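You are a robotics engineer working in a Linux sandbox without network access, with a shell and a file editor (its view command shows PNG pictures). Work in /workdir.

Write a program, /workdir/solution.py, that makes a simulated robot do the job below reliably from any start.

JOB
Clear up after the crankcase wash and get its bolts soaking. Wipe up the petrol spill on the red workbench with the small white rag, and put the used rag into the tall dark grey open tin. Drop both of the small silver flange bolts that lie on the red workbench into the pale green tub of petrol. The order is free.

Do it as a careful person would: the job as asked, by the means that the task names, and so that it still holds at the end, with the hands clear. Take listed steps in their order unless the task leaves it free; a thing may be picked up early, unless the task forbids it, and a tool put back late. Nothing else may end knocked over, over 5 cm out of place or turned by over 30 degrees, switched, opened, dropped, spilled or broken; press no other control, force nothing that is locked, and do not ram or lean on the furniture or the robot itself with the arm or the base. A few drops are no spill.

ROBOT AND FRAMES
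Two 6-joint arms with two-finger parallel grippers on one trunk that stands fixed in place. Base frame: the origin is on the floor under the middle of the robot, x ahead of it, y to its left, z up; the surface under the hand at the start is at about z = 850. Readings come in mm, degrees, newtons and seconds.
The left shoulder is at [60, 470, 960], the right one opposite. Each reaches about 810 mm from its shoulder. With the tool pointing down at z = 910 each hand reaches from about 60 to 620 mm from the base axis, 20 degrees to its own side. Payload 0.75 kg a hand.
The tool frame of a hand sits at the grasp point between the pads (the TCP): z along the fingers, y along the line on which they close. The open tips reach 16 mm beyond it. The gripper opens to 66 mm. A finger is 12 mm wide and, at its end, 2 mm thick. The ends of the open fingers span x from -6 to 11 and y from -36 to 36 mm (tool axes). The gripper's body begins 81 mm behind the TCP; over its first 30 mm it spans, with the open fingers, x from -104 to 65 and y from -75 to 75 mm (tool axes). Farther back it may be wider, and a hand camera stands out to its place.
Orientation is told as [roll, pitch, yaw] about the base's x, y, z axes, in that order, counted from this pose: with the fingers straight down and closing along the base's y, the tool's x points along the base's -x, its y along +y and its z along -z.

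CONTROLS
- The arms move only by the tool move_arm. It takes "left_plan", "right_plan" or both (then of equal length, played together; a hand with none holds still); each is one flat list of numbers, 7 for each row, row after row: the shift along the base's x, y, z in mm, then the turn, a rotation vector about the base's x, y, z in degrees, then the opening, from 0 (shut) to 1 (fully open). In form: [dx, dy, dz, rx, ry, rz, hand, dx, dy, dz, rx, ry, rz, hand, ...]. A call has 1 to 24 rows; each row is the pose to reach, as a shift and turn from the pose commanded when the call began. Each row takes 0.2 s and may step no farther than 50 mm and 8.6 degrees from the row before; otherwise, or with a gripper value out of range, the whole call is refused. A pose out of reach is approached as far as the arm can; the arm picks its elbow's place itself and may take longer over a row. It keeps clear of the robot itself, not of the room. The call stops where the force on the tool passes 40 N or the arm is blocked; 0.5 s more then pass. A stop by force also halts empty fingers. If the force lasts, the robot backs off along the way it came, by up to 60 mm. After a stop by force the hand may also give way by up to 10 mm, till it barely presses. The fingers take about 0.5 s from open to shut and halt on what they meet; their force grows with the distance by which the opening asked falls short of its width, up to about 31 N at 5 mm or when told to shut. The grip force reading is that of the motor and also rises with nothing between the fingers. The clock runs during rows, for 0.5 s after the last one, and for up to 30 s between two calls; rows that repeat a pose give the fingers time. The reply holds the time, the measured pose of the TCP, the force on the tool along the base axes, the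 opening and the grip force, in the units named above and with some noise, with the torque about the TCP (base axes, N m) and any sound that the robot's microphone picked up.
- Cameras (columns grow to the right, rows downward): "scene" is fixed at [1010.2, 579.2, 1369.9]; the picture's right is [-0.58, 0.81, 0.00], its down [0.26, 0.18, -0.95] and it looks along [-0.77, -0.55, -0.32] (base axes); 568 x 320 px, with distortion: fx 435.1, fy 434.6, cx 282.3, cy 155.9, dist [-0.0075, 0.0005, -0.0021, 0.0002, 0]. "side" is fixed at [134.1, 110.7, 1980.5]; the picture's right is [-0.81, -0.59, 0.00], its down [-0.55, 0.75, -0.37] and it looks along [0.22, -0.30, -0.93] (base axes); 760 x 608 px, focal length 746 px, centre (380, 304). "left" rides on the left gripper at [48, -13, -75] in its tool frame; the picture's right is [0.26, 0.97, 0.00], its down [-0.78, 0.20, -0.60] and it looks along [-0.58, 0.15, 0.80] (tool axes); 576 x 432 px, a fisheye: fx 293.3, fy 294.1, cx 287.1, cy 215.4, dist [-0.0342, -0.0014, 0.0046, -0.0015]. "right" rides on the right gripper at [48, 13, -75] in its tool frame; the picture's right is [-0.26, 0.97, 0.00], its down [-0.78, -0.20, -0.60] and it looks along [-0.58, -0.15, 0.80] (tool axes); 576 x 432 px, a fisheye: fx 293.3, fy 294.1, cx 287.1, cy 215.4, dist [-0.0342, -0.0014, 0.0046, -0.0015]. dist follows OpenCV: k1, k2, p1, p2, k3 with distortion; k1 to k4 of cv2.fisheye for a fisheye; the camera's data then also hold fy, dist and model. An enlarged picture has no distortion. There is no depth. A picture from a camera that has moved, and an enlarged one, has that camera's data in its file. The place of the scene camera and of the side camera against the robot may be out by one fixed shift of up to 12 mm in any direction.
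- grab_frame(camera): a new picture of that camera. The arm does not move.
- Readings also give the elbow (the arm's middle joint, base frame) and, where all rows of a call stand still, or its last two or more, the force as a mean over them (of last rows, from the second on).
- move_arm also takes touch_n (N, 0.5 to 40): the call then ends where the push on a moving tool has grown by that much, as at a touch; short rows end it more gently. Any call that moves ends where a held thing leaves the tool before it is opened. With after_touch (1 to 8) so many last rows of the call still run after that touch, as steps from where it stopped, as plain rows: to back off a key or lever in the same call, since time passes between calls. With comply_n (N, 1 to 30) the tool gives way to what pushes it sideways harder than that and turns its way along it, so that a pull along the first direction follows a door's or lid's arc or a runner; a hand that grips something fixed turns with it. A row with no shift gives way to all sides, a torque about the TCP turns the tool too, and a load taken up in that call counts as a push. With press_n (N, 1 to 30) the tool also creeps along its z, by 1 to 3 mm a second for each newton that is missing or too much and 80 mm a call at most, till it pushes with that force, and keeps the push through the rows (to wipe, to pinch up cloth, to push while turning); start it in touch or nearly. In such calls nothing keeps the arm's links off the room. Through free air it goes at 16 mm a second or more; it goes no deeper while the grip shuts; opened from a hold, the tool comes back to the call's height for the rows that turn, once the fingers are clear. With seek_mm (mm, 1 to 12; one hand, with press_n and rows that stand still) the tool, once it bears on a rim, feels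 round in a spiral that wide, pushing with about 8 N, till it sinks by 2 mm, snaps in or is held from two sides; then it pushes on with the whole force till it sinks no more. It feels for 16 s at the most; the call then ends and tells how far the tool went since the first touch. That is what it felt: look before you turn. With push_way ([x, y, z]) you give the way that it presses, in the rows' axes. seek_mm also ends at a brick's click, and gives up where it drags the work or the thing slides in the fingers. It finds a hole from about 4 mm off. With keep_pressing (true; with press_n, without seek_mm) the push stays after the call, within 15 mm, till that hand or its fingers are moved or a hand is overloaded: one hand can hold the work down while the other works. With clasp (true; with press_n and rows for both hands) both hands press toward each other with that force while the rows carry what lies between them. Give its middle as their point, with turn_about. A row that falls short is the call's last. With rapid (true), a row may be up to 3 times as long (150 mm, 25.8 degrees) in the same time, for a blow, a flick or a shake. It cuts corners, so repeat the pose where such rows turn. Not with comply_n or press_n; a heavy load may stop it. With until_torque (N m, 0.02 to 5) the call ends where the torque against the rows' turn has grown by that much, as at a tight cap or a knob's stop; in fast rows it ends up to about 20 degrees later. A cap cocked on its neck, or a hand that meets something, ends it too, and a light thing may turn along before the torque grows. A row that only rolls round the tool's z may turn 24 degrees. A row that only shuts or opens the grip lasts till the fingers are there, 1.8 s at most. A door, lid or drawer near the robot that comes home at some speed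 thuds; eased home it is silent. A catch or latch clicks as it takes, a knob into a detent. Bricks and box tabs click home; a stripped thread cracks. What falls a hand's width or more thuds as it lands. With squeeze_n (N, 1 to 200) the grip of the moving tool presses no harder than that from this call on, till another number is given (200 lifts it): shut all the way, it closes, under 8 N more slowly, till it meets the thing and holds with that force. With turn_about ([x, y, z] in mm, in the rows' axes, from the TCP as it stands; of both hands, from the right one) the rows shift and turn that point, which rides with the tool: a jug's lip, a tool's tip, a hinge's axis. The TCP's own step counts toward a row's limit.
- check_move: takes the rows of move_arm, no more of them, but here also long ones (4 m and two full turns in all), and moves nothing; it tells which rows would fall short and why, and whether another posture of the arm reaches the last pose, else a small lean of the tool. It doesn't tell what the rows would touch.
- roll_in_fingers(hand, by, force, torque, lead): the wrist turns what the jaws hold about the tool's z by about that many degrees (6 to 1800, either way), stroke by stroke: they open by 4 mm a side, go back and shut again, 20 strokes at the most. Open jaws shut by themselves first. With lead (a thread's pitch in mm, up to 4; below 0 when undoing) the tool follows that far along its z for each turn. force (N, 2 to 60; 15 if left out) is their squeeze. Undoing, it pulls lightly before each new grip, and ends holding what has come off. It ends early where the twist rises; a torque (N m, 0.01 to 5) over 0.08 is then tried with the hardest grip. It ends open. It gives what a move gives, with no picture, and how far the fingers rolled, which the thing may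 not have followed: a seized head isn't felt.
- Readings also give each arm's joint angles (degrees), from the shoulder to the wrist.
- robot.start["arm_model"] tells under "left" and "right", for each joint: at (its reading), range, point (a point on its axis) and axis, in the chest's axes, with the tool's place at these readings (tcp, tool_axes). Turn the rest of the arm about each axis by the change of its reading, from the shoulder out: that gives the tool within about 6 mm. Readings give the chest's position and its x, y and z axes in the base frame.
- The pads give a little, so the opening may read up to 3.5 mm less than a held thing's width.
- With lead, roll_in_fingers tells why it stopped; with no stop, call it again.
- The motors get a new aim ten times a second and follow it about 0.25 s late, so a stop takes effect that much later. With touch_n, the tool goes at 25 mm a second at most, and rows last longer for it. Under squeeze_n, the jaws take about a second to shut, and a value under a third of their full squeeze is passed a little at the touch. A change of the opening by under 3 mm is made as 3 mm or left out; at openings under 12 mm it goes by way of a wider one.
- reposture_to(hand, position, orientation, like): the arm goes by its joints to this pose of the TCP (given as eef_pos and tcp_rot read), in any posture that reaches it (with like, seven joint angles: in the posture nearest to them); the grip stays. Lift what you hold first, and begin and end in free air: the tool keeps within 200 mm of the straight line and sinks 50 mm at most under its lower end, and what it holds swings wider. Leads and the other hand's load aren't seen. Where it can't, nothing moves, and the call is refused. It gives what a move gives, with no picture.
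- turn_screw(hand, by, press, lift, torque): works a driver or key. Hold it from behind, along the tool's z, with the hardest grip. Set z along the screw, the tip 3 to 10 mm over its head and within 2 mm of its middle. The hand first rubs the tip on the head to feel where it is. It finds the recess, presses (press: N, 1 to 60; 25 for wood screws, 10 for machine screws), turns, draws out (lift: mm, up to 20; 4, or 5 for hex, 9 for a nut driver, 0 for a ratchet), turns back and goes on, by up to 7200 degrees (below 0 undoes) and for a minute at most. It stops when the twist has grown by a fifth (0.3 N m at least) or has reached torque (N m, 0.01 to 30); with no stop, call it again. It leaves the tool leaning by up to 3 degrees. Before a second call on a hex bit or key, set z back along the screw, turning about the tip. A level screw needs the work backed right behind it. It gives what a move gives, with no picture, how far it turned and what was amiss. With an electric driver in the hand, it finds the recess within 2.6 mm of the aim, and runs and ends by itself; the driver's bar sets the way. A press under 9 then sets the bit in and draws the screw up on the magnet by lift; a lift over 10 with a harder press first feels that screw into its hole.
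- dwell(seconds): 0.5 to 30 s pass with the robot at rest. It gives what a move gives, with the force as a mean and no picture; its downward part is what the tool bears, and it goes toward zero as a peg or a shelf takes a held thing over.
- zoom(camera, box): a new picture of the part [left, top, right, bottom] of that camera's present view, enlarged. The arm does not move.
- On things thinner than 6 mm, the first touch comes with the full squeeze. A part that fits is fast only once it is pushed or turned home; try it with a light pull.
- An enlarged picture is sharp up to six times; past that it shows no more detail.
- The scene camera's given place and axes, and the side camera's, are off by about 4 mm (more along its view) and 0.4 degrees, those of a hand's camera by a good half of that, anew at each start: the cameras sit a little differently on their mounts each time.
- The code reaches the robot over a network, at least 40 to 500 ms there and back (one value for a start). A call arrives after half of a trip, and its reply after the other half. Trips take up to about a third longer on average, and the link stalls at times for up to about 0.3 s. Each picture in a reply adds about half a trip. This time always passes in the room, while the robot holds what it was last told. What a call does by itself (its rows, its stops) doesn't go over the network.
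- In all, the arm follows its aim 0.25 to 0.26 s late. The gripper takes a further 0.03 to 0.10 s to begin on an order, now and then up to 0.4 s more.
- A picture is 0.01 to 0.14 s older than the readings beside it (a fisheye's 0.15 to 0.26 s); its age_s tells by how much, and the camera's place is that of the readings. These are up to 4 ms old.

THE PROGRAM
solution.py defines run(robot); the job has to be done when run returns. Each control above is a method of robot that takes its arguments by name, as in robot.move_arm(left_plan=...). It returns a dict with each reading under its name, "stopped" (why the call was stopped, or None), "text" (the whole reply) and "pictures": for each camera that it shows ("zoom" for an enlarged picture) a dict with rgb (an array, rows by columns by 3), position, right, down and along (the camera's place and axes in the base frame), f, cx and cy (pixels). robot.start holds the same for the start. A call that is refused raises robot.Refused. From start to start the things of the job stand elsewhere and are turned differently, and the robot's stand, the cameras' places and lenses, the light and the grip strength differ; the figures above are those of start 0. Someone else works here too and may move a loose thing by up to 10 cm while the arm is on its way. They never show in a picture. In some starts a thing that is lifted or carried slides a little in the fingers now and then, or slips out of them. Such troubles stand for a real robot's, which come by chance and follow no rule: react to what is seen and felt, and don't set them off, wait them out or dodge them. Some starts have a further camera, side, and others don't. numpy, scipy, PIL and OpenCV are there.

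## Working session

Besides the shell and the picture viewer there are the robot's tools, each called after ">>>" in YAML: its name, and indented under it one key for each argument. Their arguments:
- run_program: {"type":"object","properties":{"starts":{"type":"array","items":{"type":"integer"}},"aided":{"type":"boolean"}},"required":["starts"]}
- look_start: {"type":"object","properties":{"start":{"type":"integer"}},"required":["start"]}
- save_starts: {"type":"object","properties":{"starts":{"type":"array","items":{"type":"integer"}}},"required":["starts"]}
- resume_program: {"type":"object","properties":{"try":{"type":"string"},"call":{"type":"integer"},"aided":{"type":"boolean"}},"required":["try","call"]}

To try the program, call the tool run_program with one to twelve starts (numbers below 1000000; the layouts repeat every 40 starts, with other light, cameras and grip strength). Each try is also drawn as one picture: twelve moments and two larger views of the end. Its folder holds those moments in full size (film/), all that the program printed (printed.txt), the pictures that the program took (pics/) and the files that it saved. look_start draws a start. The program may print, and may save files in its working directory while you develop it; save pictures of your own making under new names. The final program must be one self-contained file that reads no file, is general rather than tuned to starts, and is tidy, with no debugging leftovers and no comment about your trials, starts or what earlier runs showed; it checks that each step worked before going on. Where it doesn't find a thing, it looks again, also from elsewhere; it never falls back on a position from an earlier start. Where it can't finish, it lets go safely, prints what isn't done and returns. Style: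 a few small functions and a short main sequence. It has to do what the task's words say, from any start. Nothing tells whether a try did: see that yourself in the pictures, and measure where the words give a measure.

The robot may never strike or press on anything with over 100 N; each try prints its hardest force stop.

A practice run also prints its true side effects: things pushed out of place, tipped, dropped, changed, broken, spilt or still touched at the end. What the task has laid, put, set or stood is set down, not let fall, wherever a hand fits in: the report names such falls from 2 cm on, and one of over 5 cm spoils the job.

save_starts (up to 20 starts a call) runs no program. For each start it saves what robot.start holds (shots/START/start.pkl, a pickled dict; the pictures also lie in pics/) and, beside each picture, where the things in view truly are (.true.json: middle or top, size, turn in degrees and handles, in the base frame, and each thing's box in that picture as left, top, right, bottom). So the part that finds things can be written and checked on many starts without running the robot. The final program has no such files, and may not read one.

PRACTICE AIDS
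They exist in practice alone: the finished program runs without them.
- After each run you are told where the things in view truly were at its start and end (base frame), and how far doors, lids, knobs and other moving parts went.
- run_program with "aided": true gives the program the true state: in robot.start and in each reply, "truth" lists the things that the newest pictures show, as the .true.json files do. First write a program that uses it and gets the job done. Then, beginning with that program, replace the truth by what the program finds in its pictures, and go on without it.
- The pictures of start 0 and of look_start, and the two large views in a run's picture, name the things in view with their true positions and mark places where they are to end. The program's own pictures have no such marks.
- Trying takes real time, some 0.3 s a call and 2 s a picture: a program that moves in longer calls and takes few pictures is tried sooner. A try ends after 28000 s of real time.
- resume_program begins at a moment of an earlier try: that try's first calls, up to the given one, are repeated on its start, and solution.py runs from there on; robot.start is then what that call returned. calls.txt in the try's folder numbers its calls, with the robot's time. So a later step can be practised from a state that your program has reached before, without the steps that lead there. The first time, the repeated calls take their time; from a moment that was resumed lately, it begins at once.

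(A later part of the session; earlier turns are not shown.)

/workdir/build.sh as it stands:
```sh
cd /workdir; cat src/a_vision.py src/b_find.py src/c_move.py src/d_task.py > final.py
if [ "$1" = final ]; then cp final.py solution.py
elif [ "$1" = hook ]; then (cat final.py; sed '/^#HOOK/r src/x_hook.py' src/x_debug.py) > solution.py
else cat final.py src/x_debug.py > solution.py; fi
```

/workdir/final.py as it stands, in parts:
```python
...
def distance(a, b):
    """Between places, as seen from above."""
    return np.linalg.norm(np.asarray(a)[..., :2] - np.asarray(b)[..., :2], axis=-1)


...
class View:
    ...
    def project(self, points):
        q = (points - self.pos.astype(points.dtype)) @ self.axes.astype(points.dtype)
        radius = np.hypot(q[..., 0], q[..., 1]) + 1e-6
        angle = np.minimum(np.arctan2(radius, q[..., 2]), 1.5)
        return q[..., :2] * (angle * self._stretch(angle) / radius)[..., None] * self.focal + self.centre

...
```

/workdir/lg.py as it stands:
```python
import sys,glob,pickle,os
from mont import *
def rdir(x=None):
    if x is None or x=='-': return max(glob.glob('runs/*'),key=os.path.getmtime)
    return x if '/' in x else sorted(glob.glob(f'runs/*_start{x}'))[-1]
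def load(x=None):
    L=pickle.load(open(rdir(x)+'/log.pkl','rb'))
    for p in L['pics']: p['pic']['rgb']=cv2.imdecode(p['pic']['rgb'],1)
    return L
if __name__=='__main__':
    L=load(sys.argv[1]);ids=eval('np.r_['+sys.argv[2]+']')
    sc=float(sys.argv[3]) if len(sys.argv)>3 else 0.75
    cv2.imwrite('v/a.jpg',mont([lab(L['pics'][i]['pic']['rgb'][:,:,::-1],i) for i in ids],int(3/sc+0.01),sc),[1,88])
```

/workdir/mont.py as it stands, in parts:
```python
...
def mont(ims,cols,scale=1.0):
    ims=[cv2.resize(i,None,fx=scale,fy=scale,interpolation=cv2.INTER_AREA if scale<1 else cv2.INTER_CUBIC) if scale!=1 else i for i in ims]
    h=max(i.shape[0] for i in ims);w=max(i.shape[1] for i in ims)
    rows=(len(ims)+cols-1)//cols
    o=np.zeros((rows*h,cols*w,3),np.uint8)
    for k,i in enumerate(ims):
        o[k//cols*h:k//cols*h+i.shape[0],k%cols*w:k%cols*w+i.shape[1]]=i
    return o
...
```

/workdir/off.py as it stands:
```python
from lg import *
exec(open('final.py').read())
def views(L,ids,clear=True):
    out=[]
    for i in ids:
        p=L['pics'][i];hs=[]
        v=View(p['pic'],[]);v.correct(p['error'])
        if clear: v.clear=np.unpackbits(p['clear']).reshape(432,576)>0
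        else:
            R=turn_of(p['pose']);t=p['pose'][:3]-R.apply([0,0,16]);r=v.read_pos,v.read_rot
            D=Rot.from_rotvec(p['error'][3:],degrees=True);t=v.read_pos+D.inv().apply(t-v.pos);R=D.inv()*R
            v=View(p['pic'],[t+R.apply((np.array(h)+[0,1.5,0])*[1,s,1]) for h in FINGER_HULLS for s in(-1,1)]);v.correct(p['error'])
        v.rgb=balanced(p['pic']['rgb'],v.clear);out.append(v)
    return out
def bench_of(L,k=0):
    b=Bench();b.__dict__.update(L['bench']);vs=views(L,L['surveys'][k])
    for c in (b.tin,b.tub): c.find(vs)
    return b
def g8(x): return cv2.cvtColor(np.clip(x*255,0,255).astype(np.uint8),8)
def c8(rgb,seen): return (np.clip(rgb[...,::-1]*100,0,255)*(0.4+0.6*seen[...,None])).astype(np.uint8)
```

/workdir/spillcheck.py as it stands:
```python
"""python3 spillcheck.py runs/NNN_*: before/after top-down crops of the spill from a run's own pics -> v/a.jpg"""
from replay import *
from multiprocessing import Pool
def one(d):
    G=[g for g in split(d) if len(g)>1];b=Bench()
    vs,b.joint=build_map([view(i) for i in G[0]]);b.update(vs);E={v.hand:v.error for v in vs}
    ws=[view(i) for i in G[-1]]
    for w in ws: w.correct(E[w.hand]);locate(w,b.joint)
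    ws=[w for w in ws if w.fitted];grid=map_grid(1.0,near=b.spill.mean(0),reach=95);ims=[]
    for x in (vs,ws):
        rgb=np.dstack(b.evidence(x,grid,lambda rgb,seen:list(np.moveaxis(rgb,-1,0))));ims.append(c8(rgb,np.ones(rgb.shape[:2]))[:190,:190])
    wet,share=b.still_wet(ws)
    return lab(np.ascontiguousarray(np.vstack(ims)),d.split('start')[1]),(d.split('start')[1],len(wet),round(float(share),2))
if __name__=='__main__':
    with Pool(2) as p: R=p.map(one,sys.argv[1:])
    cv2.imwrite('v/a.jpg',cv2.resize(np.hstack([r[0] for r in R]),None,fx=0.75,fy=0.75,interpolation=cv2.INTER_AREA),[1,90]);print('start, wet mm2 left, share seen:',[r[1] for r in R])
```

View /workdir/v/a.jpg

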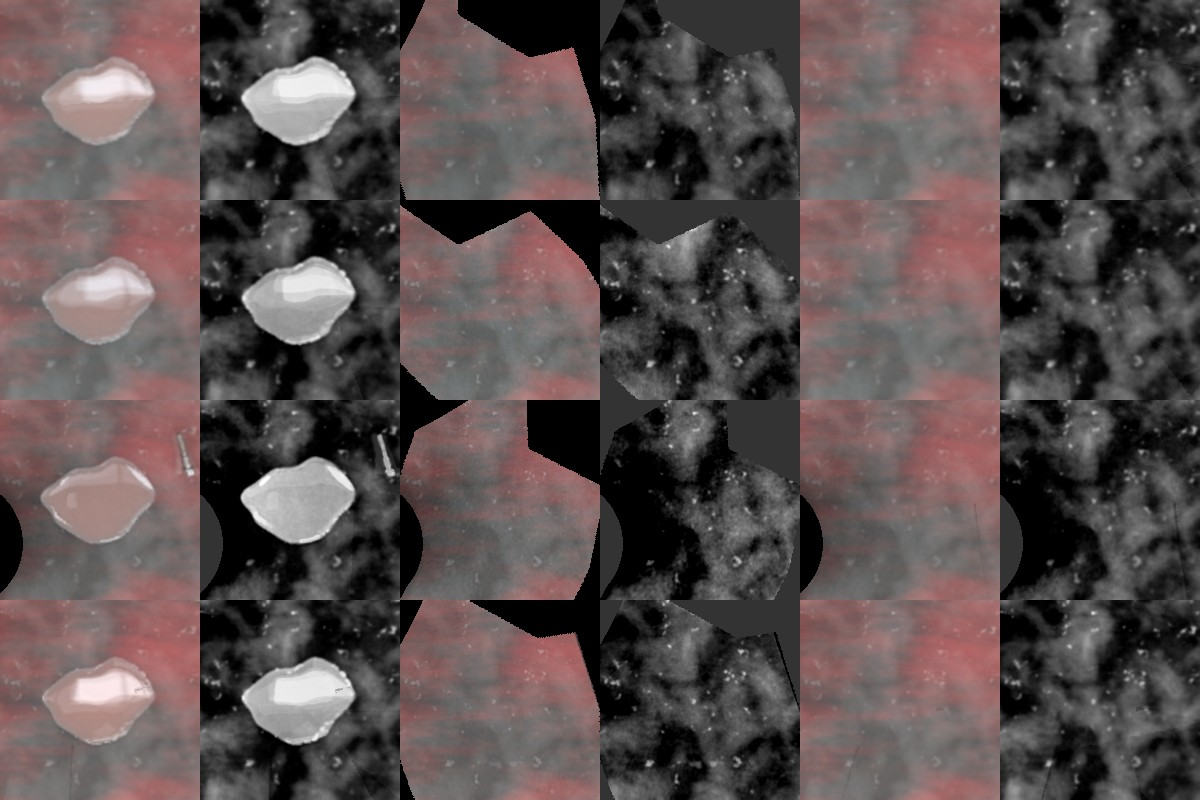

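View /workdir/runs/020_start123451/film.png

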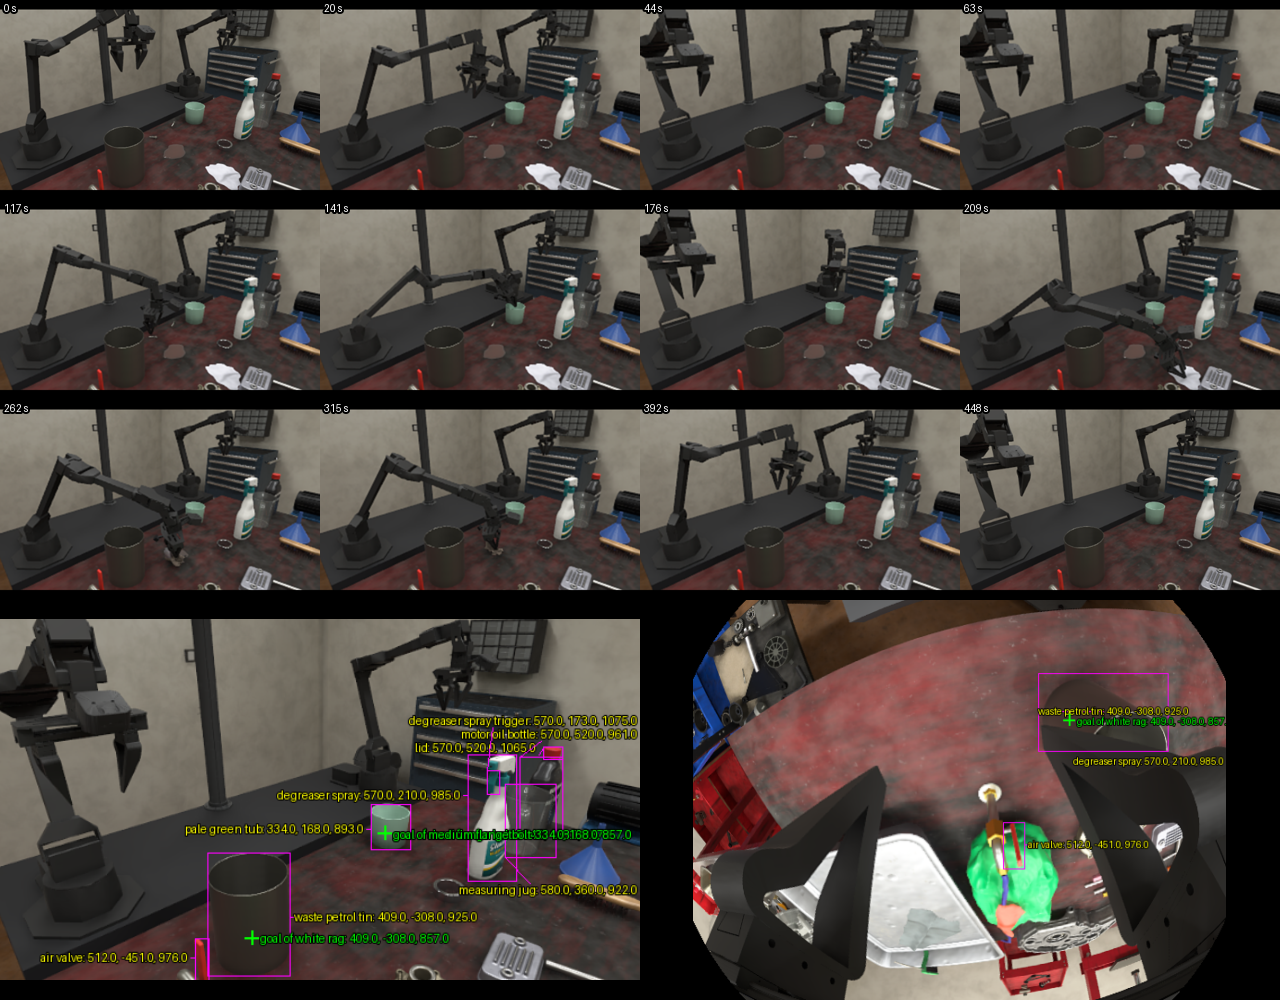

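```bash
cd /workdir; cat > t44.py <<'E'
from off import *
L=load('runs/020_start123451');b=bench_of(L);ids=L['surveys'][-1];vs=views(L,ids);ims=[]
for i,v in zip(ids,vs):
    p=v.project(np.array([*b.tub.centre,900.]))
    if 40<p[0]<536 and 40<p[1]<392 and distance(v.pos,b.tub.centre)<200:
        x,y=int(p[0]),int(p[1]);im=np.pad(L['pics'][i]['pic']['rgb'],((80,80),(80,80),(0,0)))[y:y+160,x:x+160,::-1]
        ims.append(lab(cv2.resize(im,None,fx=2.5,fy=2.5,interpolation=cv2.INTER_CUBIC),i))
cv2.imwrite('v/a.jpg',mont(ims,4,1),[1,90])
E
python3 t44.py; grep -rh -i -A12 '"pale green tub"' shots/0/pics/*.true.json | head -40
```

```text
{"time_s": 0.0, "things": [{"name": "white rag", "centre": [590.0, -119.0, 850.0], "corners": [[525.0, -136.0, 850.0], [643.0, -166.0, 850.0], [633.0, -87.0, 850.0], [558.0, -78.0, 850.0]], "top_z": 851.0, "own_corners": [[651.0, -162.0, 851.0], [627.0, -82.0, 850.0], [548.0, -85.0, 850.0], [530.0, -140.0, 850.0]], "lies_open": 1.0, "box": [-4, 149, 8, 166]}, {"name": "waste petrol tin", "centre": [420.0, -363.0, 925.0], "size": [124.0, 124.0, 150.0], "yaw": 2.0, "tilt": 0, "foot_top_z": [850.0, 1000.0]}, {"name": "short flange bolt", "centre": [417.0, -61.0, 857.0], "size": [37.0, 11.0, 13.0], "yaw": -116.0, "tilt": 1, "foot_top_z": [850.0, 863.0], "box": [2, 98, 18, 119]}, {"name": "pale green tub", "centre": [338.0, 88.0, 893.0], "size": [96.0, 94.0, 85.0], "yaw": -176.0, "tilt": 0, "foot_top_z": [850.0, 935.0], "box": [-6, 17, 92, 126]}, {"name": "medium flange bolt", "centre": [316.0, -250.0, 856.0], "size": [42.0, 11.0, 13.0], "yaw": -153.0, "tilt": 1, "foot_top_z": [850.0, 863.0]}, {"name": "lid", "centre": [520.0, 470.0, 1065.0], "size": [40.0, 40.0, 22.0], "yaw": 90.0, "tilt": 0, "foot_top_z": [1054.0, 1076.0], "box": [209, 306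, 251, 345]}, {"name": "motor oil bottle", "centre": [520.0, 470.0, 961.0], "size": [117.0, 58.0, 223.0], "yaw": 90.0, "tilt": 0, "foot_top_z": [850.0, 1073.0], "box": [191, 195, 288, 317]}, {"name": "air valve", "centre": [462.0, -501.0, 976.0], "handles": [[462.0, -500.0, 998.0]], "moves": "turns", "axis": [0.0, 1.0, 0.0], "pivot": [462.0, -505.0, 950.0], "now": 0.0, "shut_open": [0.0, 90.0]}, {"name": "measuring jug", "centre": [530.0, 310.0, 922.0], "size": [173.0, 120.0, 145.0], "yaw": -70.0, "tilt": 0, "foot_top_z": [850.0, 995.0], "handles": [[557.0, 235.0, 930.0]], "box": [82, 183, 196, 288]}, {"name": "degreaser spray trigger", "centre": [520.0, 124.0, 1075.0], "handles": [[520.0, 117.0, 1070.0]], "moves": "turns", "axis": [1.0, 0.0, 0.0], "pivot": [520.0, 128.0, 1098.0], "now": -0.0, "shut_open": [0.0, 20.0]}, {"name": "degreaser spray", "centre": [520.0, 160.0, 985.0], "size": [111.0, 58.0, 270.0], "yaw": 90.0, "tilt": 0, "foot_top_z": [850.0, 1120.0], "box": [60, 156, 83, 167]}]}
--
{"time_s": 0.0, "things": [{"name": "white rag", "centre": [590.0, -119.0, 850.0], "corners": [[525.0, -136.0, 850.0], [643.0, -166.0, 850.0], [633.0, -87.0, 850.0], [558.0, -78.0, 850.0]], "top_z": 851.0, "own_corners": [[651.0, -162.0, 851.0], [627.0, -82.0, 850.0], [548.0, -85.0, 850.0], [530.0, -140.0, 850.0]], "lies_open": 1.0, "box": [380, 186, 421, 243]}, {"name": "waste petrol tin", "centre": [420.0, -363.0, 925.0], "size": [124.0, 124.0, 150.0], "yaw": 2.0, "tilt": 0, "foot_top_z": [850.0, 1000.0], "box": [205, 121, 307, 246]}, {"name": "short flange bolt", "centre": [417.0, -61.0, 857.0], "size": [37.0, 11.0, 13.0], "yaw": -116.0, "tilt": 1, "foot_top_z": [850.0, 863.0], "box": [423, 122, 442, 132]}, {"name": "pale green tub", "centre": [338.0, 88.0, 893.0], "size": [96.0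, 94.0, 85.0], "yaw": -176.0, "tilt": 0, "foot_top_z": [850.0, 935.0], "box": [469, 44, 550, 129]}, {"name": "medium flange bolt", "centre": [316.0, -250.0, 856.0], "size": [42.0, 11.0, 13.0], "yaw": -153.0, "tilt": 1, "foot_top_z": [850.0, 863.0], "box": [308, 71, 328, 94]}, {"name": "lid", "centre": [520.0, 470.0, 1065.0], "size": [40.0, 40.0, 22.0], "yaw": 90.0, "tilt": 0, "foot_top_z": [1054.0, 1076.0]}, {"name": "motor oil bottle", "centre": [520.0, 470.0, 961.0], "size": [117.0, 58.0, 223.0], "yaw": 90.0, "tilt": 0, "foot_top_z": [850.0, 1073.0]}, {"name": "air valve", "centre": [462.0, -501.0, 976.0], "handles": [[462.0, -500.0, 998.0]], "moves": "turns", "axis": [0.0, 1.0, 0.0], "pivot": [462.0, -505.0, 950.0], "now": 0.0, "shut_open": [0.0, 90.0]}, {"name": "measuring jug", "centre": [530.0, 310.0, 922.0], "size": [173.0, 120.0, 145.0], "yaw": -70.0, "tilt": 0, "foot_top_z": [850.0, 995.0], "handles": [[557.0, 235.0, 930.0]], "box": [542, 135, 569, 159]}, {"name": "degreaser spray trigger", "centre": [520.0, 124.0, 1075.0], "handles": [[520.0, 117.0, 1070.0]], "moves": "turns", "axis": [1.0, 0.0, 0.0], "pivot": [520.0, 128.0, 1098.0], "now": -0.0, "shut_open": [0.0, 20.0]}, {"name": "degreaser spray", "centre": [520.0, 160.0, 985.0], "size": [111.0, 58.0, 270.0], "yaw": 90.0, "tilt": 0, "foot_top_z": [850.0, 1120.0]}]}
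--
{"time_s": 0.0, "things": [{"name": "white rag", "centre": [590.0, -119.0, 850.0], "corners": [[525.0, -136.0, 850.0], [643.0, -166.0, 850.0], [633.0, -87.0, 850.0], [558.0, -78.0, 850.0]], "top_z": 851.0, "own_corners": [[651.0, -162.0, 851.0], [627.0, -82.0, 850.0], [548.0, -85.0, 850.0], [530.0, -140.0, 850.0]], "lies_open": 1.0, "box": [83, 265, 147, 299]}, {"name": "waste petrol tin", "centre": [420.0, -363.0, 925.0], "size": [124.0, 124.0, 150.0], "yaw": 2.0, "tilt": 0, "foot_top_z": [850.0, 1000.0], "box": [85, 157, 144, 231]}, {"name": "short flange bolt", "centre": [417.0, -61.0, 857.0], "size": [37.0, 11.0, 13.0], "yaw": -116.0, "tilt": 1, "foot_top_z": [850.0, 863.0], "box": [198, 249, 206, 258]}, {"name": "pale green tub", "centre": [338.0, 88.0, 893.0], "size": [96.0, 94.0, 85.0], "yaw": -176.0, "tilt": 0, "foot_top_z": [850.0, 935.0], "box": [256, 216, 299, 271]}, {"name": "medium flange bolt", "centre": [316.0, -250.0, 856.0], "size": [42.0, 11.0, 13.0], "yaw": -153.0, "tilt": 1, "foot_top_z": [850.0, 863.0], "box": [174, 211, 183, 219]}, {"name": "lid", "centre": [520.0, 470.0, 1065.0], "size": [40.0, 40.0, 22.0], "yaw": 90.0, "tilt": 0, "foot_top_z": [1054.0, 1076.0], "box": [422, 256, 458, 289]}, {"name": "motor oil bottle", "centre": [520.0, 470.0, 961.0], "size": [117.0, 58.0, 223.0], "yaw": 90.0, "tilt": 0, "foot_top_z": [850.0, 1073.0], "box": [385, 280, 483, 321]}, {"name": "air valve", "centre": [462.0, -501.0, 976.0], "handles": [[462.0, -500.0, 998.0]], "moves": "turns", "axis": [0.0, 1.0, 0.0], "pivot": [462.0, -505.0, 950.0], "now": 0.0, "shut_open": [0.0, 90.0], "box": [62, 153, 72, 181]}, {"name": "measuring jug", "centre": [530.0, 310.0, 922.0], "size": [173.0, 120.0, 145.0], "yaw": -70.0, "tilt": 0, "foot_top_z": [850.0, 995.0], "handles":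 [[557.0, 235.0, 930.0]], "box": [264, 259, 382, 321]}, {"name": "degreaser spray trigger", "centre": [520.0, 124.0, 1075.0], "handles": [[520.0, 117.0, 1070.0]], "moves": "turns", "axis": [1.0, 0.0, 0.0], "pivot": [520.0, 128.0, 1098.0], "now": -0.0, "shut_open": [0.0, 20.0], "box": [222, 188, 232, 212]}, {"name": "degreaser spray", "centre": [520.0, 160.0, 985.0], "size": [111.0, 58.0, 270.0], "yaw": 90.0, "tilt": 0, "foot_top_z": [850.0, 1120.0], "box": [216, 170, 277, 321]}]}
--
{"time_s": 0.0, "things": [{"name": "white rag", "centre": [590.0, -119.0, 850.0], "corners": [[525.0, -136.0, 850.0], [643.0, -166.0, 850.0], [633.0, -87.0, 850.0], [558.0, -78.0, 850.0]], "top_z": 851.0, "own_corners": [[651.0, -162.0, 851.0], [627.0, -82.0, 850.0], [548.0, -85.0, 850.0], [530.0, -140.0, 850.0]], "lies_open": 1.0, "box": [203, 262, 273, 332]}, {"name": "waste petrol tin", "centre": [420.0, -363.0, 925.0], "size": [124.0, 124.0, 150.0], "yaw": 2.0, "tilt": 0, "foot_top_z": [850.0, 1000.0], "box": [369, 168, 450, 282]}, {"name": "short flange bolt", "centre": [417.0, -61.0, 857.0], "size": [37.0, 11.0, 13.0], "yaw": -116.0, "tilt": 1, "foot_top_z": [850.0, 863.0], "box": [285, 383, 308, 397]}, {"name": "pale green tub", "centre": [338.0, 88.0, 893.0], "size": [96.0, 94.0, 85.0], "yaw": -176.0, "tilt": 0, "foot_top_z": [850.0, 935.0], "box": [233, 458, 305, 531]}, {"name": "medium flange bolt", "centre": [316.0, -250.0, 856.0], "size": [42.0, 11.0, 13.0], "yaw": -153.0, "tilt": 1, "foot_top_z": [850.0, 863.0], "box": [407, 328, 433, 337]}, {"name": "lid", "centre": [520.0, 470.0, 1065.0], "size": [40.0, 40.0, 22.0], "yaw": 90.0, "tilt": 0, "foot_top_z": [1054.0, 1076.0]}, {"name": "motor oil bottle", "centre": [520.0, 470.0, 961.0], "size": [117.0, 58.0, 223.0], "yaw": 90.0, "tilt":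 0, "foot_top_z": [850.0, 1073.0]}, {"name": "air valve", "centre": [462.0, -501.0, 976.0], "handles": [[462.0, -500.0, 998.0]], "moves": "turns", "axis": [0.0, 1.0, 0.0], "pivot": [462.0, -505.0, 950.0], "now": 0.0, "shut_open": [0.0, 90.0], "box": [433, 128, 444, 150]}, {"name": "measuring jug", "centre": [530.0, 310.0, 922.0], "size": [173.0, 120.0, 145.0], "yaw": -70.0, "tilt": 0, "foot_top_z": [850.0, 995.0], "handles": [[557.0, 235.0, 930.0]], "box": [0, 476, 106, 608]}, {"name": "degreaser spray trigger", "centre": [520.0, 124.0, 1075.0], "handles": [[520.0, 117.0, 1070.0]], "moves": "turns", "axis": [1.0, 0.0, 0.0], "pivot": [520.0, 128.0, 1098.0], "now": -0.0, "shut_open": [0.0, 20.0], "box": [118, 406, 131, 420]}, {"name": "degreaser spray", "centre": [520.0, 160.0, 985.0], "size": [111.0, 58.0, 270.0], "yaw": 90.0, "tilt": 0, "foot_top_z": [850.0, 1120.0], "box": [61, 389, 179, 501]}]}
```

View /workdir/v/a.jpg

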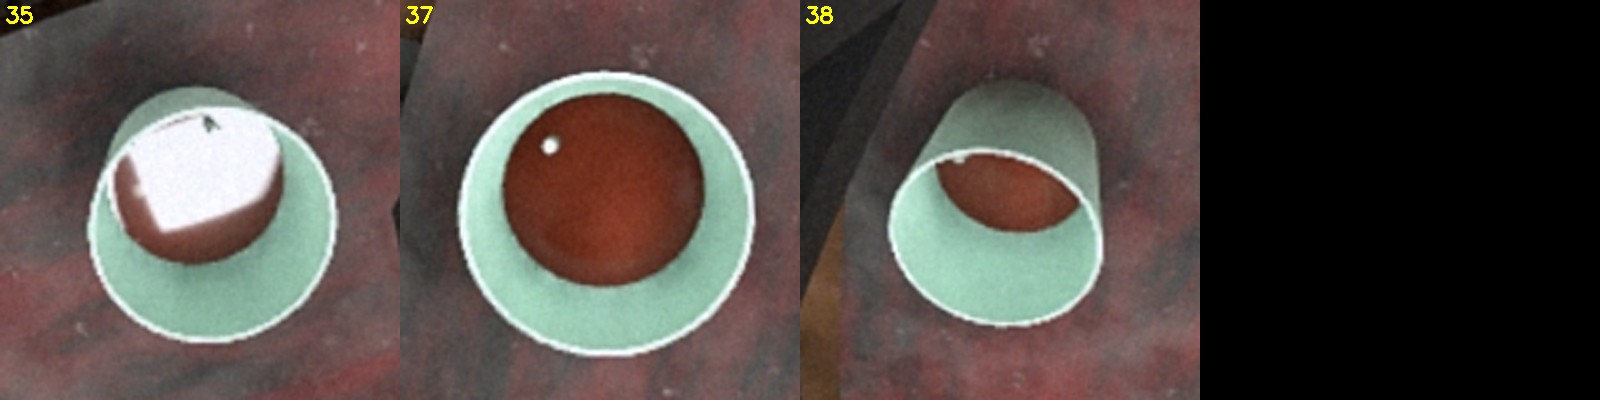

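```bash
cd /workdir; bash build.sh final; awk 'length>120' solution.py; grep -nE "open\(|pickle|imwrite|truth" solution.py; python3 -m pyflakes solution.py 2>&1 | head; python3 -c "import solution"; wc -l solution.py
```

```text
python3.13: No module named pyflakes
980 solution.py
```

>>> run_program:
  starts: [30,31,32,33,34,35,36,37,38,39]

```text
start 30: the program ran to its end; ended at 379 s after 185 calls; force stops 0; side effects: none; picture: runs/021_start30/film.png
truly, at the start (base frame, mm): white rag middle [690.0, -169.0, 850.0], its own corners [[751.0, -213.0, 851.0], [727.0, -132.0, 850.0], [648.0, -135.0, 850.0], [629.0, -191.0, 850.0]], 100% lying open; waste petrol tin middle [520.0, -334.0, 925.0], turned 4.0 degrees; short flange bolt middle [382.0, -171.0, 857.0], turned 29.0 degrees; pale green tub middle [499.0, -22.0, 893.0], turned -39.0 degrees; medium flange bolt middle [310.0, -86.0, 856.0], turned -67.0 degrees; lid middle [620.0, 420.0, 1065.0], turned 90.0 degrees; motor oil bottle middle [620.0, 420.0, 961.0], turned 90.0 degrees; air valve middle [562.0, -551.0, 976.0], turned to 0.0 degrees (shut 0.0, open 90.0)
truly, at the end (base frame, mm): white rag middle [501.0, -339.0, 859.0], its own corners [[549.0, -363.0, 856.0], [507.0, -322.0, 854.0], [494.0, -323.0, 854.0], [464.0, -337.0, 857.0]], 50% lying open; waste petrol tin middle [521.0, -335.0, 925.0], turned 3.0 degrees; short flange bolt middle [501.0, 2.0, 860.0], turned 133.0 degrees; pale green tub middle [499.0, -22.0, 893.0], turned -39.0 degrees; medium flange bolt middle [499.0, -17.0, 857.0], turned 165.0 degrees; air valve middle [562.0, -551.0, 976.0], turned to 0.0 degrees (shut 0.0, open 90.0); lid middle [620.0, 420.0, 1065.0], turned 90.0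 degrees; motor oil bottle middle [620.0, 420.0, 961.0], turned 90.0 degrees
truly, parts that move: air valve turns from 0 (shut) to 90 (open) degrees: 0 at the start, 0 to 0 on the way, 0 at the end; degreaser spray trigger turns from 0 (shut) to 20 (open) degrees: -0 at the start, -0 to -0 on the way, -0 at the end
All done.

start 31: the program ran to its end; ended at 354 s after 185 calls; force stops 0; side effects: none; picture: runs/021_start31/film.png
truly, at the start (base frame, mm): white rag middle [690.0, -169.0, 850.0], its own corners [[751.0, -213.0, 851.0], [727.0, -132.0, 850.0], [648.0, -135.0, 850.0], [629.0, -191.0, 850.0]], 100% lying open; waste petrol tin middle [396.0, -417.0, 925.0], turned 82.0 degrees; short flange bolt middle [308.0, -115.0, 857.0], turned -3.0 degrees; pale green tub middle [399.0, 100.0, 893.0], turned 24.0 degrees; medium flange bolt middle [330.0, -194.0, 856.0], turned 62.0 degrees; lid middle [620.0, 420.0, 1065.0], turned 90.0 degrees; motor oil bottle middle [620.0, 420.0, 961.0], turned 90.0 degrees
truly, at the end (base frame, mm): white rag middle [381.0, -414.0, 858.0], its own corners [[403.0, -431.0, 854.0], [417.0, -400.0, 857.0], [370.0, -383.0, 854.0], [343.0, -395.0, 858.0]], 59% lying open; waste petrol tin middle [396.0, -417.0, 925.0], turned 82.0 degrees; short flange bolt middle [398.0, 121.0, 857.0], turned 28.0 degrees; pale green tub middle [399.0, 100.0, 893.0], turned 24.0 degrees; medium flange bolt middle [419.0, 91.0, 857.0], turned 69.0 degrees; air valve middle [562.0, -551.0, 976.0], turned to 0.0 degrees (shut 0.0, open 90.0); lid middle [620.0, 420.0, 1065.0], turned 90.0 degrees; motor oil bottle middle [620.0, 420.0, 961.0], turned 90.0 degrees
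truly, parts that move: air valve turns from 0 (shut) to 90 (open) degrees: 0 at the start, 0 to 0 on the way, 0 at the end; degreaser spray trigger turns from 0 (shut) to 20 (open) degrees: -0 at the start, -0 to -0 on the way, -0 at the end
All done.

start 32: the program ran to its end; ended at 330 s after 182 calls; force stops 0; side effects: none; picture: runs/021_start32/film.png
truly, at the start (base frame, mm): white rag middle [640.0, -119.0, 850.0], its own corners [[701.0, -163.0, 851.0], [677.0, -82.0, 850.0], [598.0, -85.0, 850.0], [579.0, -141.0, 850.0]], 100% lying open; waste petrol tin middle [460.0, -296.0, 925.0], turned -3.0 degrees; short flange bolt middle [274.0, 48.0, 857.0], turned 70.0 degrees; pale green tub middle [458.0, 42.0, 893.0], turned 89.0 degrees; medium flange bolt middle [337.0, -195.0, 856.0], turned 124.0 degrees; lid middle [570.0, 470.0, 1065.0], turned 90.0 degrees; motor oil bottle middle [570.0, 470.0, 961.0], turned 90.0 degrees; measuring jug middle [580.0, 310.0, 922.0], turned -70.0 degrees; degreaser spray trigger middle [570.0, 123.0, 1075.0], turned to -0.0 degrees (shut 0.0, open 20.0); air valve middle [512.0, -501.0, 976.0], turned to 0.0 degrees (shut 0.0, open 90.0)
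truly, at the end (base frame, mm): white rag middle [433.0, -295.0, 862.0], its own corners [[442.0, -309.0, 858.0], [451.0, -266.0, 854.0], [413.0, -273.0, 855.0], [403.0, -299.0, 884.0]], 39% lying open; waste petrol tin middle [460.0, -296.0, 925.0], turned -3.0 degrees; short flange bolt middle [469.0, 43.0, 858.0], turned 108.0 degrees; pale green tub middle [458.0, 42.0, 893.0], turned 89.0 degrees; medium flange bolt middle [454.0, 39.0, 860.0], turned -80.0 degrees; lid middle [570.0, 470.0, 1065.0], turned 90.0 degrees; air valve middle [512.0, -501.0, 976.0], turned to 0.0 degrees (shut 0.0, open 90.0); motor oil bottle middle [570.0, 470.0, 961.0], turned 90.0 degrees; measuring jug middle [580.0, 310.0, 922.0], turned -70.0 degrees
truly, parts that move: degreaser spray trigger turns from 0 (shut) to 20 (open) degrees: -0 at the start, -0 to -0 on the way, -0 at the end; air valve turns from 0 (shut) to 90 (open) degrees: 0 at the start, 0 to 0 on the way, 0 at the end
All done.

start 33: the program ran to its end; ended at 467 s after 220 calls; force stops 0; side effects: none; picture: runs/021_start33/film.png
truly, at the start (base frame, mm): white rag middle [690.0, -169.0, 850.0], its own corners [[751.0, -213.0, 851.0], [727.0, -132.0, 850.0], [648.0, -135.0, 850.0], [629.0, -191.0, 850.0]], 100% lying open; waste petrol tin middle [415.0, -383.0, 925.0], turned 75.0 degrees; short flange bolt middle [388.0, -6.0, 857.0], turned 111.0 degrees; pale green tub middle [411.0, 89.0, 893.0], turned 13.0 degrees; medium flange bolt middle [347.0, -79.0, 856.0], turned -35.0 degrees; lid middle [620.0, 420.0, 1065.0], turned 90.0 degrees; motor oil bottle middle [620.0, 420.0, 961.0], turned 90.0 degrees
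truly, at the end (base frame, mm): white rag middle [398.0, -381.0, 860.0], its own corners [[386.0, -412.0, 854.0], [425.0, -372.0, 854.0], [374.0, -346.0, 858.0], [361.0, -375.0, 866.0]], 47% lying open; waste petrol tin middle [415.0, -383.0, 925.0], turned 75.0 degrees; short flange bolt middle [413.0, 80.0, 860.0], turned -76.0 degrees; pale green tub middle [411.0, 90.0, 893.0], turned 13.0 degrees; medium flange bolt middle [404.0, 64.0, 858.0], turned -34.0 degrees; air valve middle [562.0, -551.0, 976.0], turned to 0.0 degrees (shut 0.0, open 90.0); lid middle [620.0, 420.0, 1065.0], turned 90.0 degrees; motor oil bottle middle [620.0, 420.0, 961.0], turned 90.0 degrees
truly, parts that move: air valve turns from 0 (shut) to 90 (open) degrees: 0 at the start, 0 to 0 on the way, 0 at the end; degreaser spray trigger turns from 0 (shut) to 20 (open) degrees: -0 at the start, -0 to -0 on the way, -0 at the end
All done.

start 34: the program ran to its end; ended at 462 s after 214 calls; force stops 0; side effects: none; picture: runs/021_start34/film.png
truly, at the start (base frame, mm): white rag middle [640.0, -119.0, 850.0], its own corners [[701.0, -163.0, 851.0], [677.0, -82.0, 850.0], [598.0, -85.0, 850.0], [579.0, -141.0, 850.0]], 100% lying open; waste petrol tin middle [424.0, -301.0, 925.0], turned 82.0 degrees; short flange bolt middle [300.0, 74.0, 857.0], turned -6.0 degrees; pale green tub middle [418.0, 94.0, 893.0], turned -108.0 degrees; medium flange bolt middle [413.0, -40.0, 856.0], turned -168.0 degrees; lid middle [570.0, 470.0, 1065.0], turned 90.0 degrees; motor oil bottle middle [570.0, 470.0, 961.0], turned 90.0 degrees; measuring jug middle [580.0, 310.0, 922.0], turned -70.0 degrees; air valve middle [512.0, -501.0, 976.0], turned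 to 0.0 degrees (shut 0.0, open 90.0); degreaser spray trigger middle [570.0, 123.0, 1075.0], turned to -0.0 degrees (shut 0.0, open 20.0)
truly, at the end (base frame, mm): white rag middle [403.0, -309.0, 859.0], its own corners [[410.0, -328.0, 855.0], [424.0, -282.0, 855.0], [388.0, -280.0, 859.0], [368.0, -306.0, 866.0]], 50% lying open; waste petrol tin middle [424.0, -301.0, 925.0], turned 82.0 degrees; short flange bolt middle [424.0, 119.0, 864.0], turned 143.0 degrees; pale green tub middle [418.0, 94.0, 893.0], turned -108.0 degrees; medium flange bolt middle [415.0, 116.0, 858.0], turned 47.0 degrees; air valve middle [512.0, -501.0, 976.0], turned to 0.0 degrees (shut 0.0, open 90.0); lid middle [570.0, 470.0, 1065.0], turned 90.0 degrees; motor oil bottle middle [570.0, 470.0, 961.0], turned 90.0 degrees; measuring jug middle [580.0, 310.0, 922.0], turned -70.0 degrees
truly, parts that move: air valve turns from 0 (shut) to 90 (open) degrees: 0 at the start, 0 to 0 on the way, 0 at the end; degreaser spray trigger turns from 0 (shut) to 20 (open) degrees: -0 at the start, -0 to -0 on the way, -0 at the end
All done.

start 35: the program ran to its end; ended at 328 s after 178 calls; force stops 0; side effects: none; picture: runs/021_start35/film.png
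truly, at the start (base frame, mm): white rag middle [640.0, 181.0, 850.0], its own corners [[701.0, 137.0, 851.0], [677.0, 218.0, 850.0], [598.0, 215.0, 850.0], [579.0, 159.0, 850.0]], 100% lying open; waste petrol tin middle [431.0, -39.0, 925.0], turned 59.0 degrees; short flange bolt middle [404.0, 252.0, 857.0], turned 129.0 degrees; pale green tub middle [353.0, 339.0, 893.0], turned -1.0 degrees; medium flange bolt middle [272.0, 98.0, 856.0], turned 113.0 degrees; degreaser spray trigger middle [570.0, 423.0, 1075.0], turned to -0.0 degrees (shut 0.0, open 20.0); air valve middle [512.0, -201.0, 976.0], turned to 0.0 degrees (shut 0.0, open 90.0)
truly, at the end (base frame, mm): white rag middle [424.0, -36.0, 860.0], its own corners [[451.0, -87.0, 854.0], [445.0, -32.0, 855.0], [427.0, 0.0, 873.0], [418.0, -7.0, 854.0]], 41% lying open; waste petrol tin middle [431.0, -39.0, 925.0], turned 59.0 degrees; short flange bolt middle [345.0, 338.0, 863.0], turned 119.0 degrees; pale green tub middle [353.0, 339.0, 893.0], turned -2.0 degrees; medium flange bolt middle [346.0, 343.0, 860.0], turned 172.0 degrees; degreaser spray trigger middle [570.0, 423.0, 1075.0], turned to -0.0 degrees (shut 0.0, open 20.0); degreaser spray middle [570.0, 460.0, 985.0], turned 90.0 degrees; air valve middle [512.0, -201.0, 976.0], turned to 0.0 degrees (shut 0.0, open 90.0); measuring jug middle [580.0, 610.0, 922.0], turned -70.0 degrees; chrome collar middle [560.0, 320.0, 860.0], turned 90.0 degrees
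truly, parts that move: degreaser spray trigger turns from 0 (shut) to 20 (open) degrees: -0 at the start, -0 to -0 on the way, -0 at the end; air valve turns from 0 (shut) to 90 (open) degrees: 0 at the start, 0 to 0 on the way, 0 at the end
All done.

start 36: the program ran to its end; ended at 311 s after 179 calls; force stops 0; side effects: none; picture: runs/021_start36/film.png
truly, at the start (base frame, mm): white rag middle [640.0, 181.0, 850.0], its own corners [[701.0, 137.0, 851.0], [677.0, 218.0, 850.0], [598.0, 215.0, 850.0], [579.0, 159.0, 850.0]], 100% lying open; waste petrol tin middle [402.0, -11.0, 925.0], turned -109.0 degrees; short flange bolt middle [421.0, 231.0, 857.0], turned -86.0 degrees; pale green tub middle [347.0, 360.0, 893.0], turned 5.0 degrees; medium flange bolt middle [256.0, 113.0, 856.0], turned -116.0 degrees; degreaser spray trigger middle [570.0, 423.0, 1075.0], turned to -0.0 degrees (shut 0.0, open 20.0); air valve middle [512.0, -201.0, 976.0], turned to 0.0 degrees (shut 0.0, open 90.0); chrome collar middle [560.0, 320.0, 860.0], turned 90.0 degrees
truly, at the end (base frame, mm): white rag middle [404.0, -6.0, 858.0], its own corners [[430.0, -62.0, 854.0], [406.0, -22.0, 854.0], [405.0, 39.0, 856.0], [374.0, 16.0, 856.0]], 51% lying open; waste petrol tin middle [402.0, -11.0, 925.0], turned -109.0 degrees; short flange bolt middle [371.0, 365.0, 858.0], turned -54.0 degrees; pale green tub middle [347.0, 360.0, 893.0], turned 5.0 degrees; medium flange bolt middle [345.0, 340.0, 858.0], turned 14.0 degrees; degreaser spray trigger middle [570.0, 423.0, 1075.0], turned to -0.0 degrees (shut 0.0, open 20.0); degreaser spray middle [570.0, 460.0, 985.0], turned 90.0 degrees; air valve middle [512.0, -201.0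, 976.0], turned to 0.0 degrees (shut 0.0, open 90.0); measuring jug middle [580.0, 610.0, 922.0], turned -70.0 degrees; chrome collar middle [560.0, 320.0, 860.0], turned 90.0 degrees
truly, parts that move: degreaser spray trigger turns from 0 (shut) to 20 (open) degrees: -0 at the start, -0 to -0 on the way, -0 at the end; air valve turns from 0 (shut) to 90 (open) degrees: 0 at the start, 0 to 0 on the way, 0 at the end
All done.

start 37: the program ran to its end; ended at 394 s after 234 calls; force stops 0; side effects: none; picture: runs/021_start37/film.png
truly, at the start (base frame, mm): white rag middle [640.0, 181.0, 850.0], its own corners [[701.0, 137.0, 851.0], [677.0, 218.0, 850.0], [598.0, 215.0, 850.0], [579.0, 159.0, 850.0]], 100% lying open; waste petrol tin middle [395.0, -108.0, 925.0], turned 36.0 degrees; short flange bolt middle [268.0, 189.0, 857.0], turned -95.0 degrees; pale green tub middle [447.0, 384.0, 893.0], turned -19.0 degrees; medium flange bolt middle [300.0, 289.0, 856.0], turned -8.0 degrees; degreaser spray trigger middle [570.0, 423.0, 1075.0], turned to -0.0 degrees (shut 0.0, open 20.0); air valve middle [512.0, -201.0, 976.0], turned to 0.0 degrees (shut 0.0, open 90.0); degreaser spray middle [570.0, 460.0, 985.0], turned 90.0 degrees; chrome collar middle [560.0, 320.0, 860.0], turned 90.0 degrees
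truly, at the end (base frame, mm): white rag middle [394.0, -101.0, 858.0], its own corners [[399.0, -164.0, 855.0], [417.0, -100.0, 854.0], [377.0, -54.0, 856.0], [384.0, -85.0, 855.0]], 54% lying open; waste petrol tin middle [395.0, -108.0, 925.0], turned 36.0 degrees; short flange bolt middle [429.0, 373.0, 860.0], turned -93.0 degrees; pale green tub middle [447.0, 384.0, 893.0], turned -19.0 degrees; medium flange bolt middle [466.0, 381.0, 860.0], turned -29.0 degrees; degreaser spray trigger middle [570.0, 423.0, 1075.0], turned to -0.0 degrees (shut 0.0, open 20.0); degreaser spray middle [570.0, 460.0, 985.0], turned 90.0 degrees; measuring jug middle [580.0, 610.0, 922.0], turned -70.0 degrees; air valve middle [512.0, -201.0, 976.0], turned to 0.0 degrees (shut 0.0, open 90.0); chrome collar middle [560.0, 320.0, 860.0], turned 90.0 degrees
truly, parts that move: degreaser spray trigger turns from 0 (shut) to 20 (open) degrees: -0 at the start, -0 to -0 on the way, -0 at the end; air valve turns from 0 (shut) to 90 (open) degrees: 0 at the start, 0 to 0 on the way, 0 at the end
Looking again: the tin is no longer where it was.
All done.

start 38: the program ran to its end; ended at 409 s after 187 calls; force stops 0; side effects: none; picture: runs/021_start38/film.png
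truly, at the start (base frame, mm): white rag middle [640.0, -119.0, 850.0], its own corners [[701.0, -163.0, 851.0], [677.0, -82.0, 850.0], [598.0, -85.0, 850.0], [579.0, -141.0, 850.0]], 100% lying open; waste petrol tin middle [411.0, -332.0, 925.0], turned -79.0 degrees; short flange bolt middle [458.0, -68.0, 857.0], turned 91.0 degrees; pale green tub middle [315.0, 124.0, 893.0], turned 71.0 degrees; medium flange bolt middle [315.0, -68.0, 856.0], turned -150.0 degrees; lid middle [570.0, 470.0, 1065.0], turned 90.0 degrees; motor oil bottle middle [570.0, 470.0, 961.0], turned 90.0 degrees; measuring jug middle [580.0, 310.0, 922.0], turned -70.0 degrees; air valve middle [512.0, -501.0, 976.0], turned to 0.0 degrees (shut 0.0, open 90.0); degreaser spray trigger middle [570.0, 123.0, 1075.0], turned to -0.0 degrees (shut 0.0, open 20.0)
truly, at the end (base frame, mm): white rag middle [395.0, -338.0, 859.0], its own corners [[418.0, -371.0, 854.0], [417.0, -301.0, 855.0], [358.0, -319.0, 855.0], [362.0, -360.0, 869.0]], 55% lying open; waste petrol tin middle [411.0, -332.0, 925.0], turned -79.0 degrees; short flange bolt middle [338.0, 116.0, 860.0], turned -78.0 degrees; pale green tub middle [315.0, 124.0, 893.0], turned 71.0 degrees; medium flange bolt middle [316.0, 127.0, 860.0], turned -119.0 degrees; air valve middle [512.0, -501.0, 976.0], turned to 0.0 degrees (shut 0.0, open 90.0); lid middle [570.0, 470.0, 1065.0], turned 90.0 degrees; motor oil bottle middle [570.0, 470.0, 961.0], turned 90.0 degrees; measuring jug middle [580.0, 310.0, 922.0], turned -70.0 degrees
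truly, parts that move: air valve turns from 0 (shut) to 90 (open) degrees: 0 at the start, 0 to 0 on the way, 0 at the end; degreaser spray trigger turns from 0 (shut) to 20 (open) degrees: -0 at the start, -0 to -0 on the way, -0 at the end
All done.

start 39: the program ran to its end; ended at 349 s after 192 calls; force stops 0; side effects: none; picture: runs/021_start39/film.png
truly, at the start (base frame, mm): white rag middle [640.0, -169.0, 850.0], its own corners [[701.0, -213.0, 851.0], [677.0, -132.0, 850.0], [598.0, -135.0, 850.0], [579.0, -191.0, 850.0]], 100% lying open; waste petrol tin middle [480.0, -395.0, 925.0], turned 1.0 degrees; short flange bolt middle [335.0, -176.0, 857.0], turned 22.0 degrees; pale green tub middle [404.0, 19.0, 893.0], turned 137.0 degrees; medium flange bolt middle [295.0, -98.0, 856.0], turned -60.0 degrees; lid middle [570.0, 420.0, 1065.0], turned 90.0 degrees; motor oil bottle middle [570.0, 420.0, 961.0], turned 90.0 degrees; air valve middle [512.0, -551.0, 976.0], turned to 0.0 degrees (shut 0.0, open 90.0); measuring jug middle [580.0, 260.0, 922.0], turned -70.0 degrees
truly, at the end (base frame, mm): white rag middle [459.0, -395.0, 859.0], its own corners [[469.0, -452.0, 854.0], [500.0, -379.0, 855.0], [435.0, -360.0, 862.0], [424.0, -395.0, 884.0]], 69% lying open; waste petrol tin middle [480.0, -395.0, 925.0], turned 1.0 degrees; short flange bolt middle [407.0, 47.0, 872.0], turned -23.0 degrees; pale green tub middle [404.0, 19.0, 893.0], turned 137.0 degrees; medium flange bolt middle [397.0, 7.0, 858.0], turned -140.0 degrees; air valve middle [512.0, -551.0, 976.0], turned to 0.0 degrees (shut 0.0, open 90.0); lid middle [570.0, 420.0, 1065.0], turned 90.0 degrees; motor oil bottle middle [570.0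, 420.0, 961.0], turned 90.0 degrees; measuring jug middle [580.0, 260.0, 922.0], turned -70.0 degrees
truly, parts that move: air valve turns from 0 (shut) to 90 (open) degrees: 0 at the start, 0 to 0 on the way, 0 at the end; degreaser spray trigger turns from 0 (shut) to 20 (open) degrees: -0 at the start, -0 to -0 on the way, -0 at the end
All done.
```

```bash
cd /workdir; cp solution.py solution_021.py; time python3 spillcheck.py runs/021_*
```

```text
start, wet mm2 left, share seen: [('30', 0, 1.0), ('31', 0, 1.0), ('32', 0, 1.0), ('33', 0, 1.0), ('34', 0, 1.0), ('35', 0, 1.0), ('36', 0, 1.0), ('37', 0, 1.0), ('38', 0, 1.0), ('39', 64, 1.0)]
real	4m15.413s
user	7m26.344s
sys	0m2.036s
```

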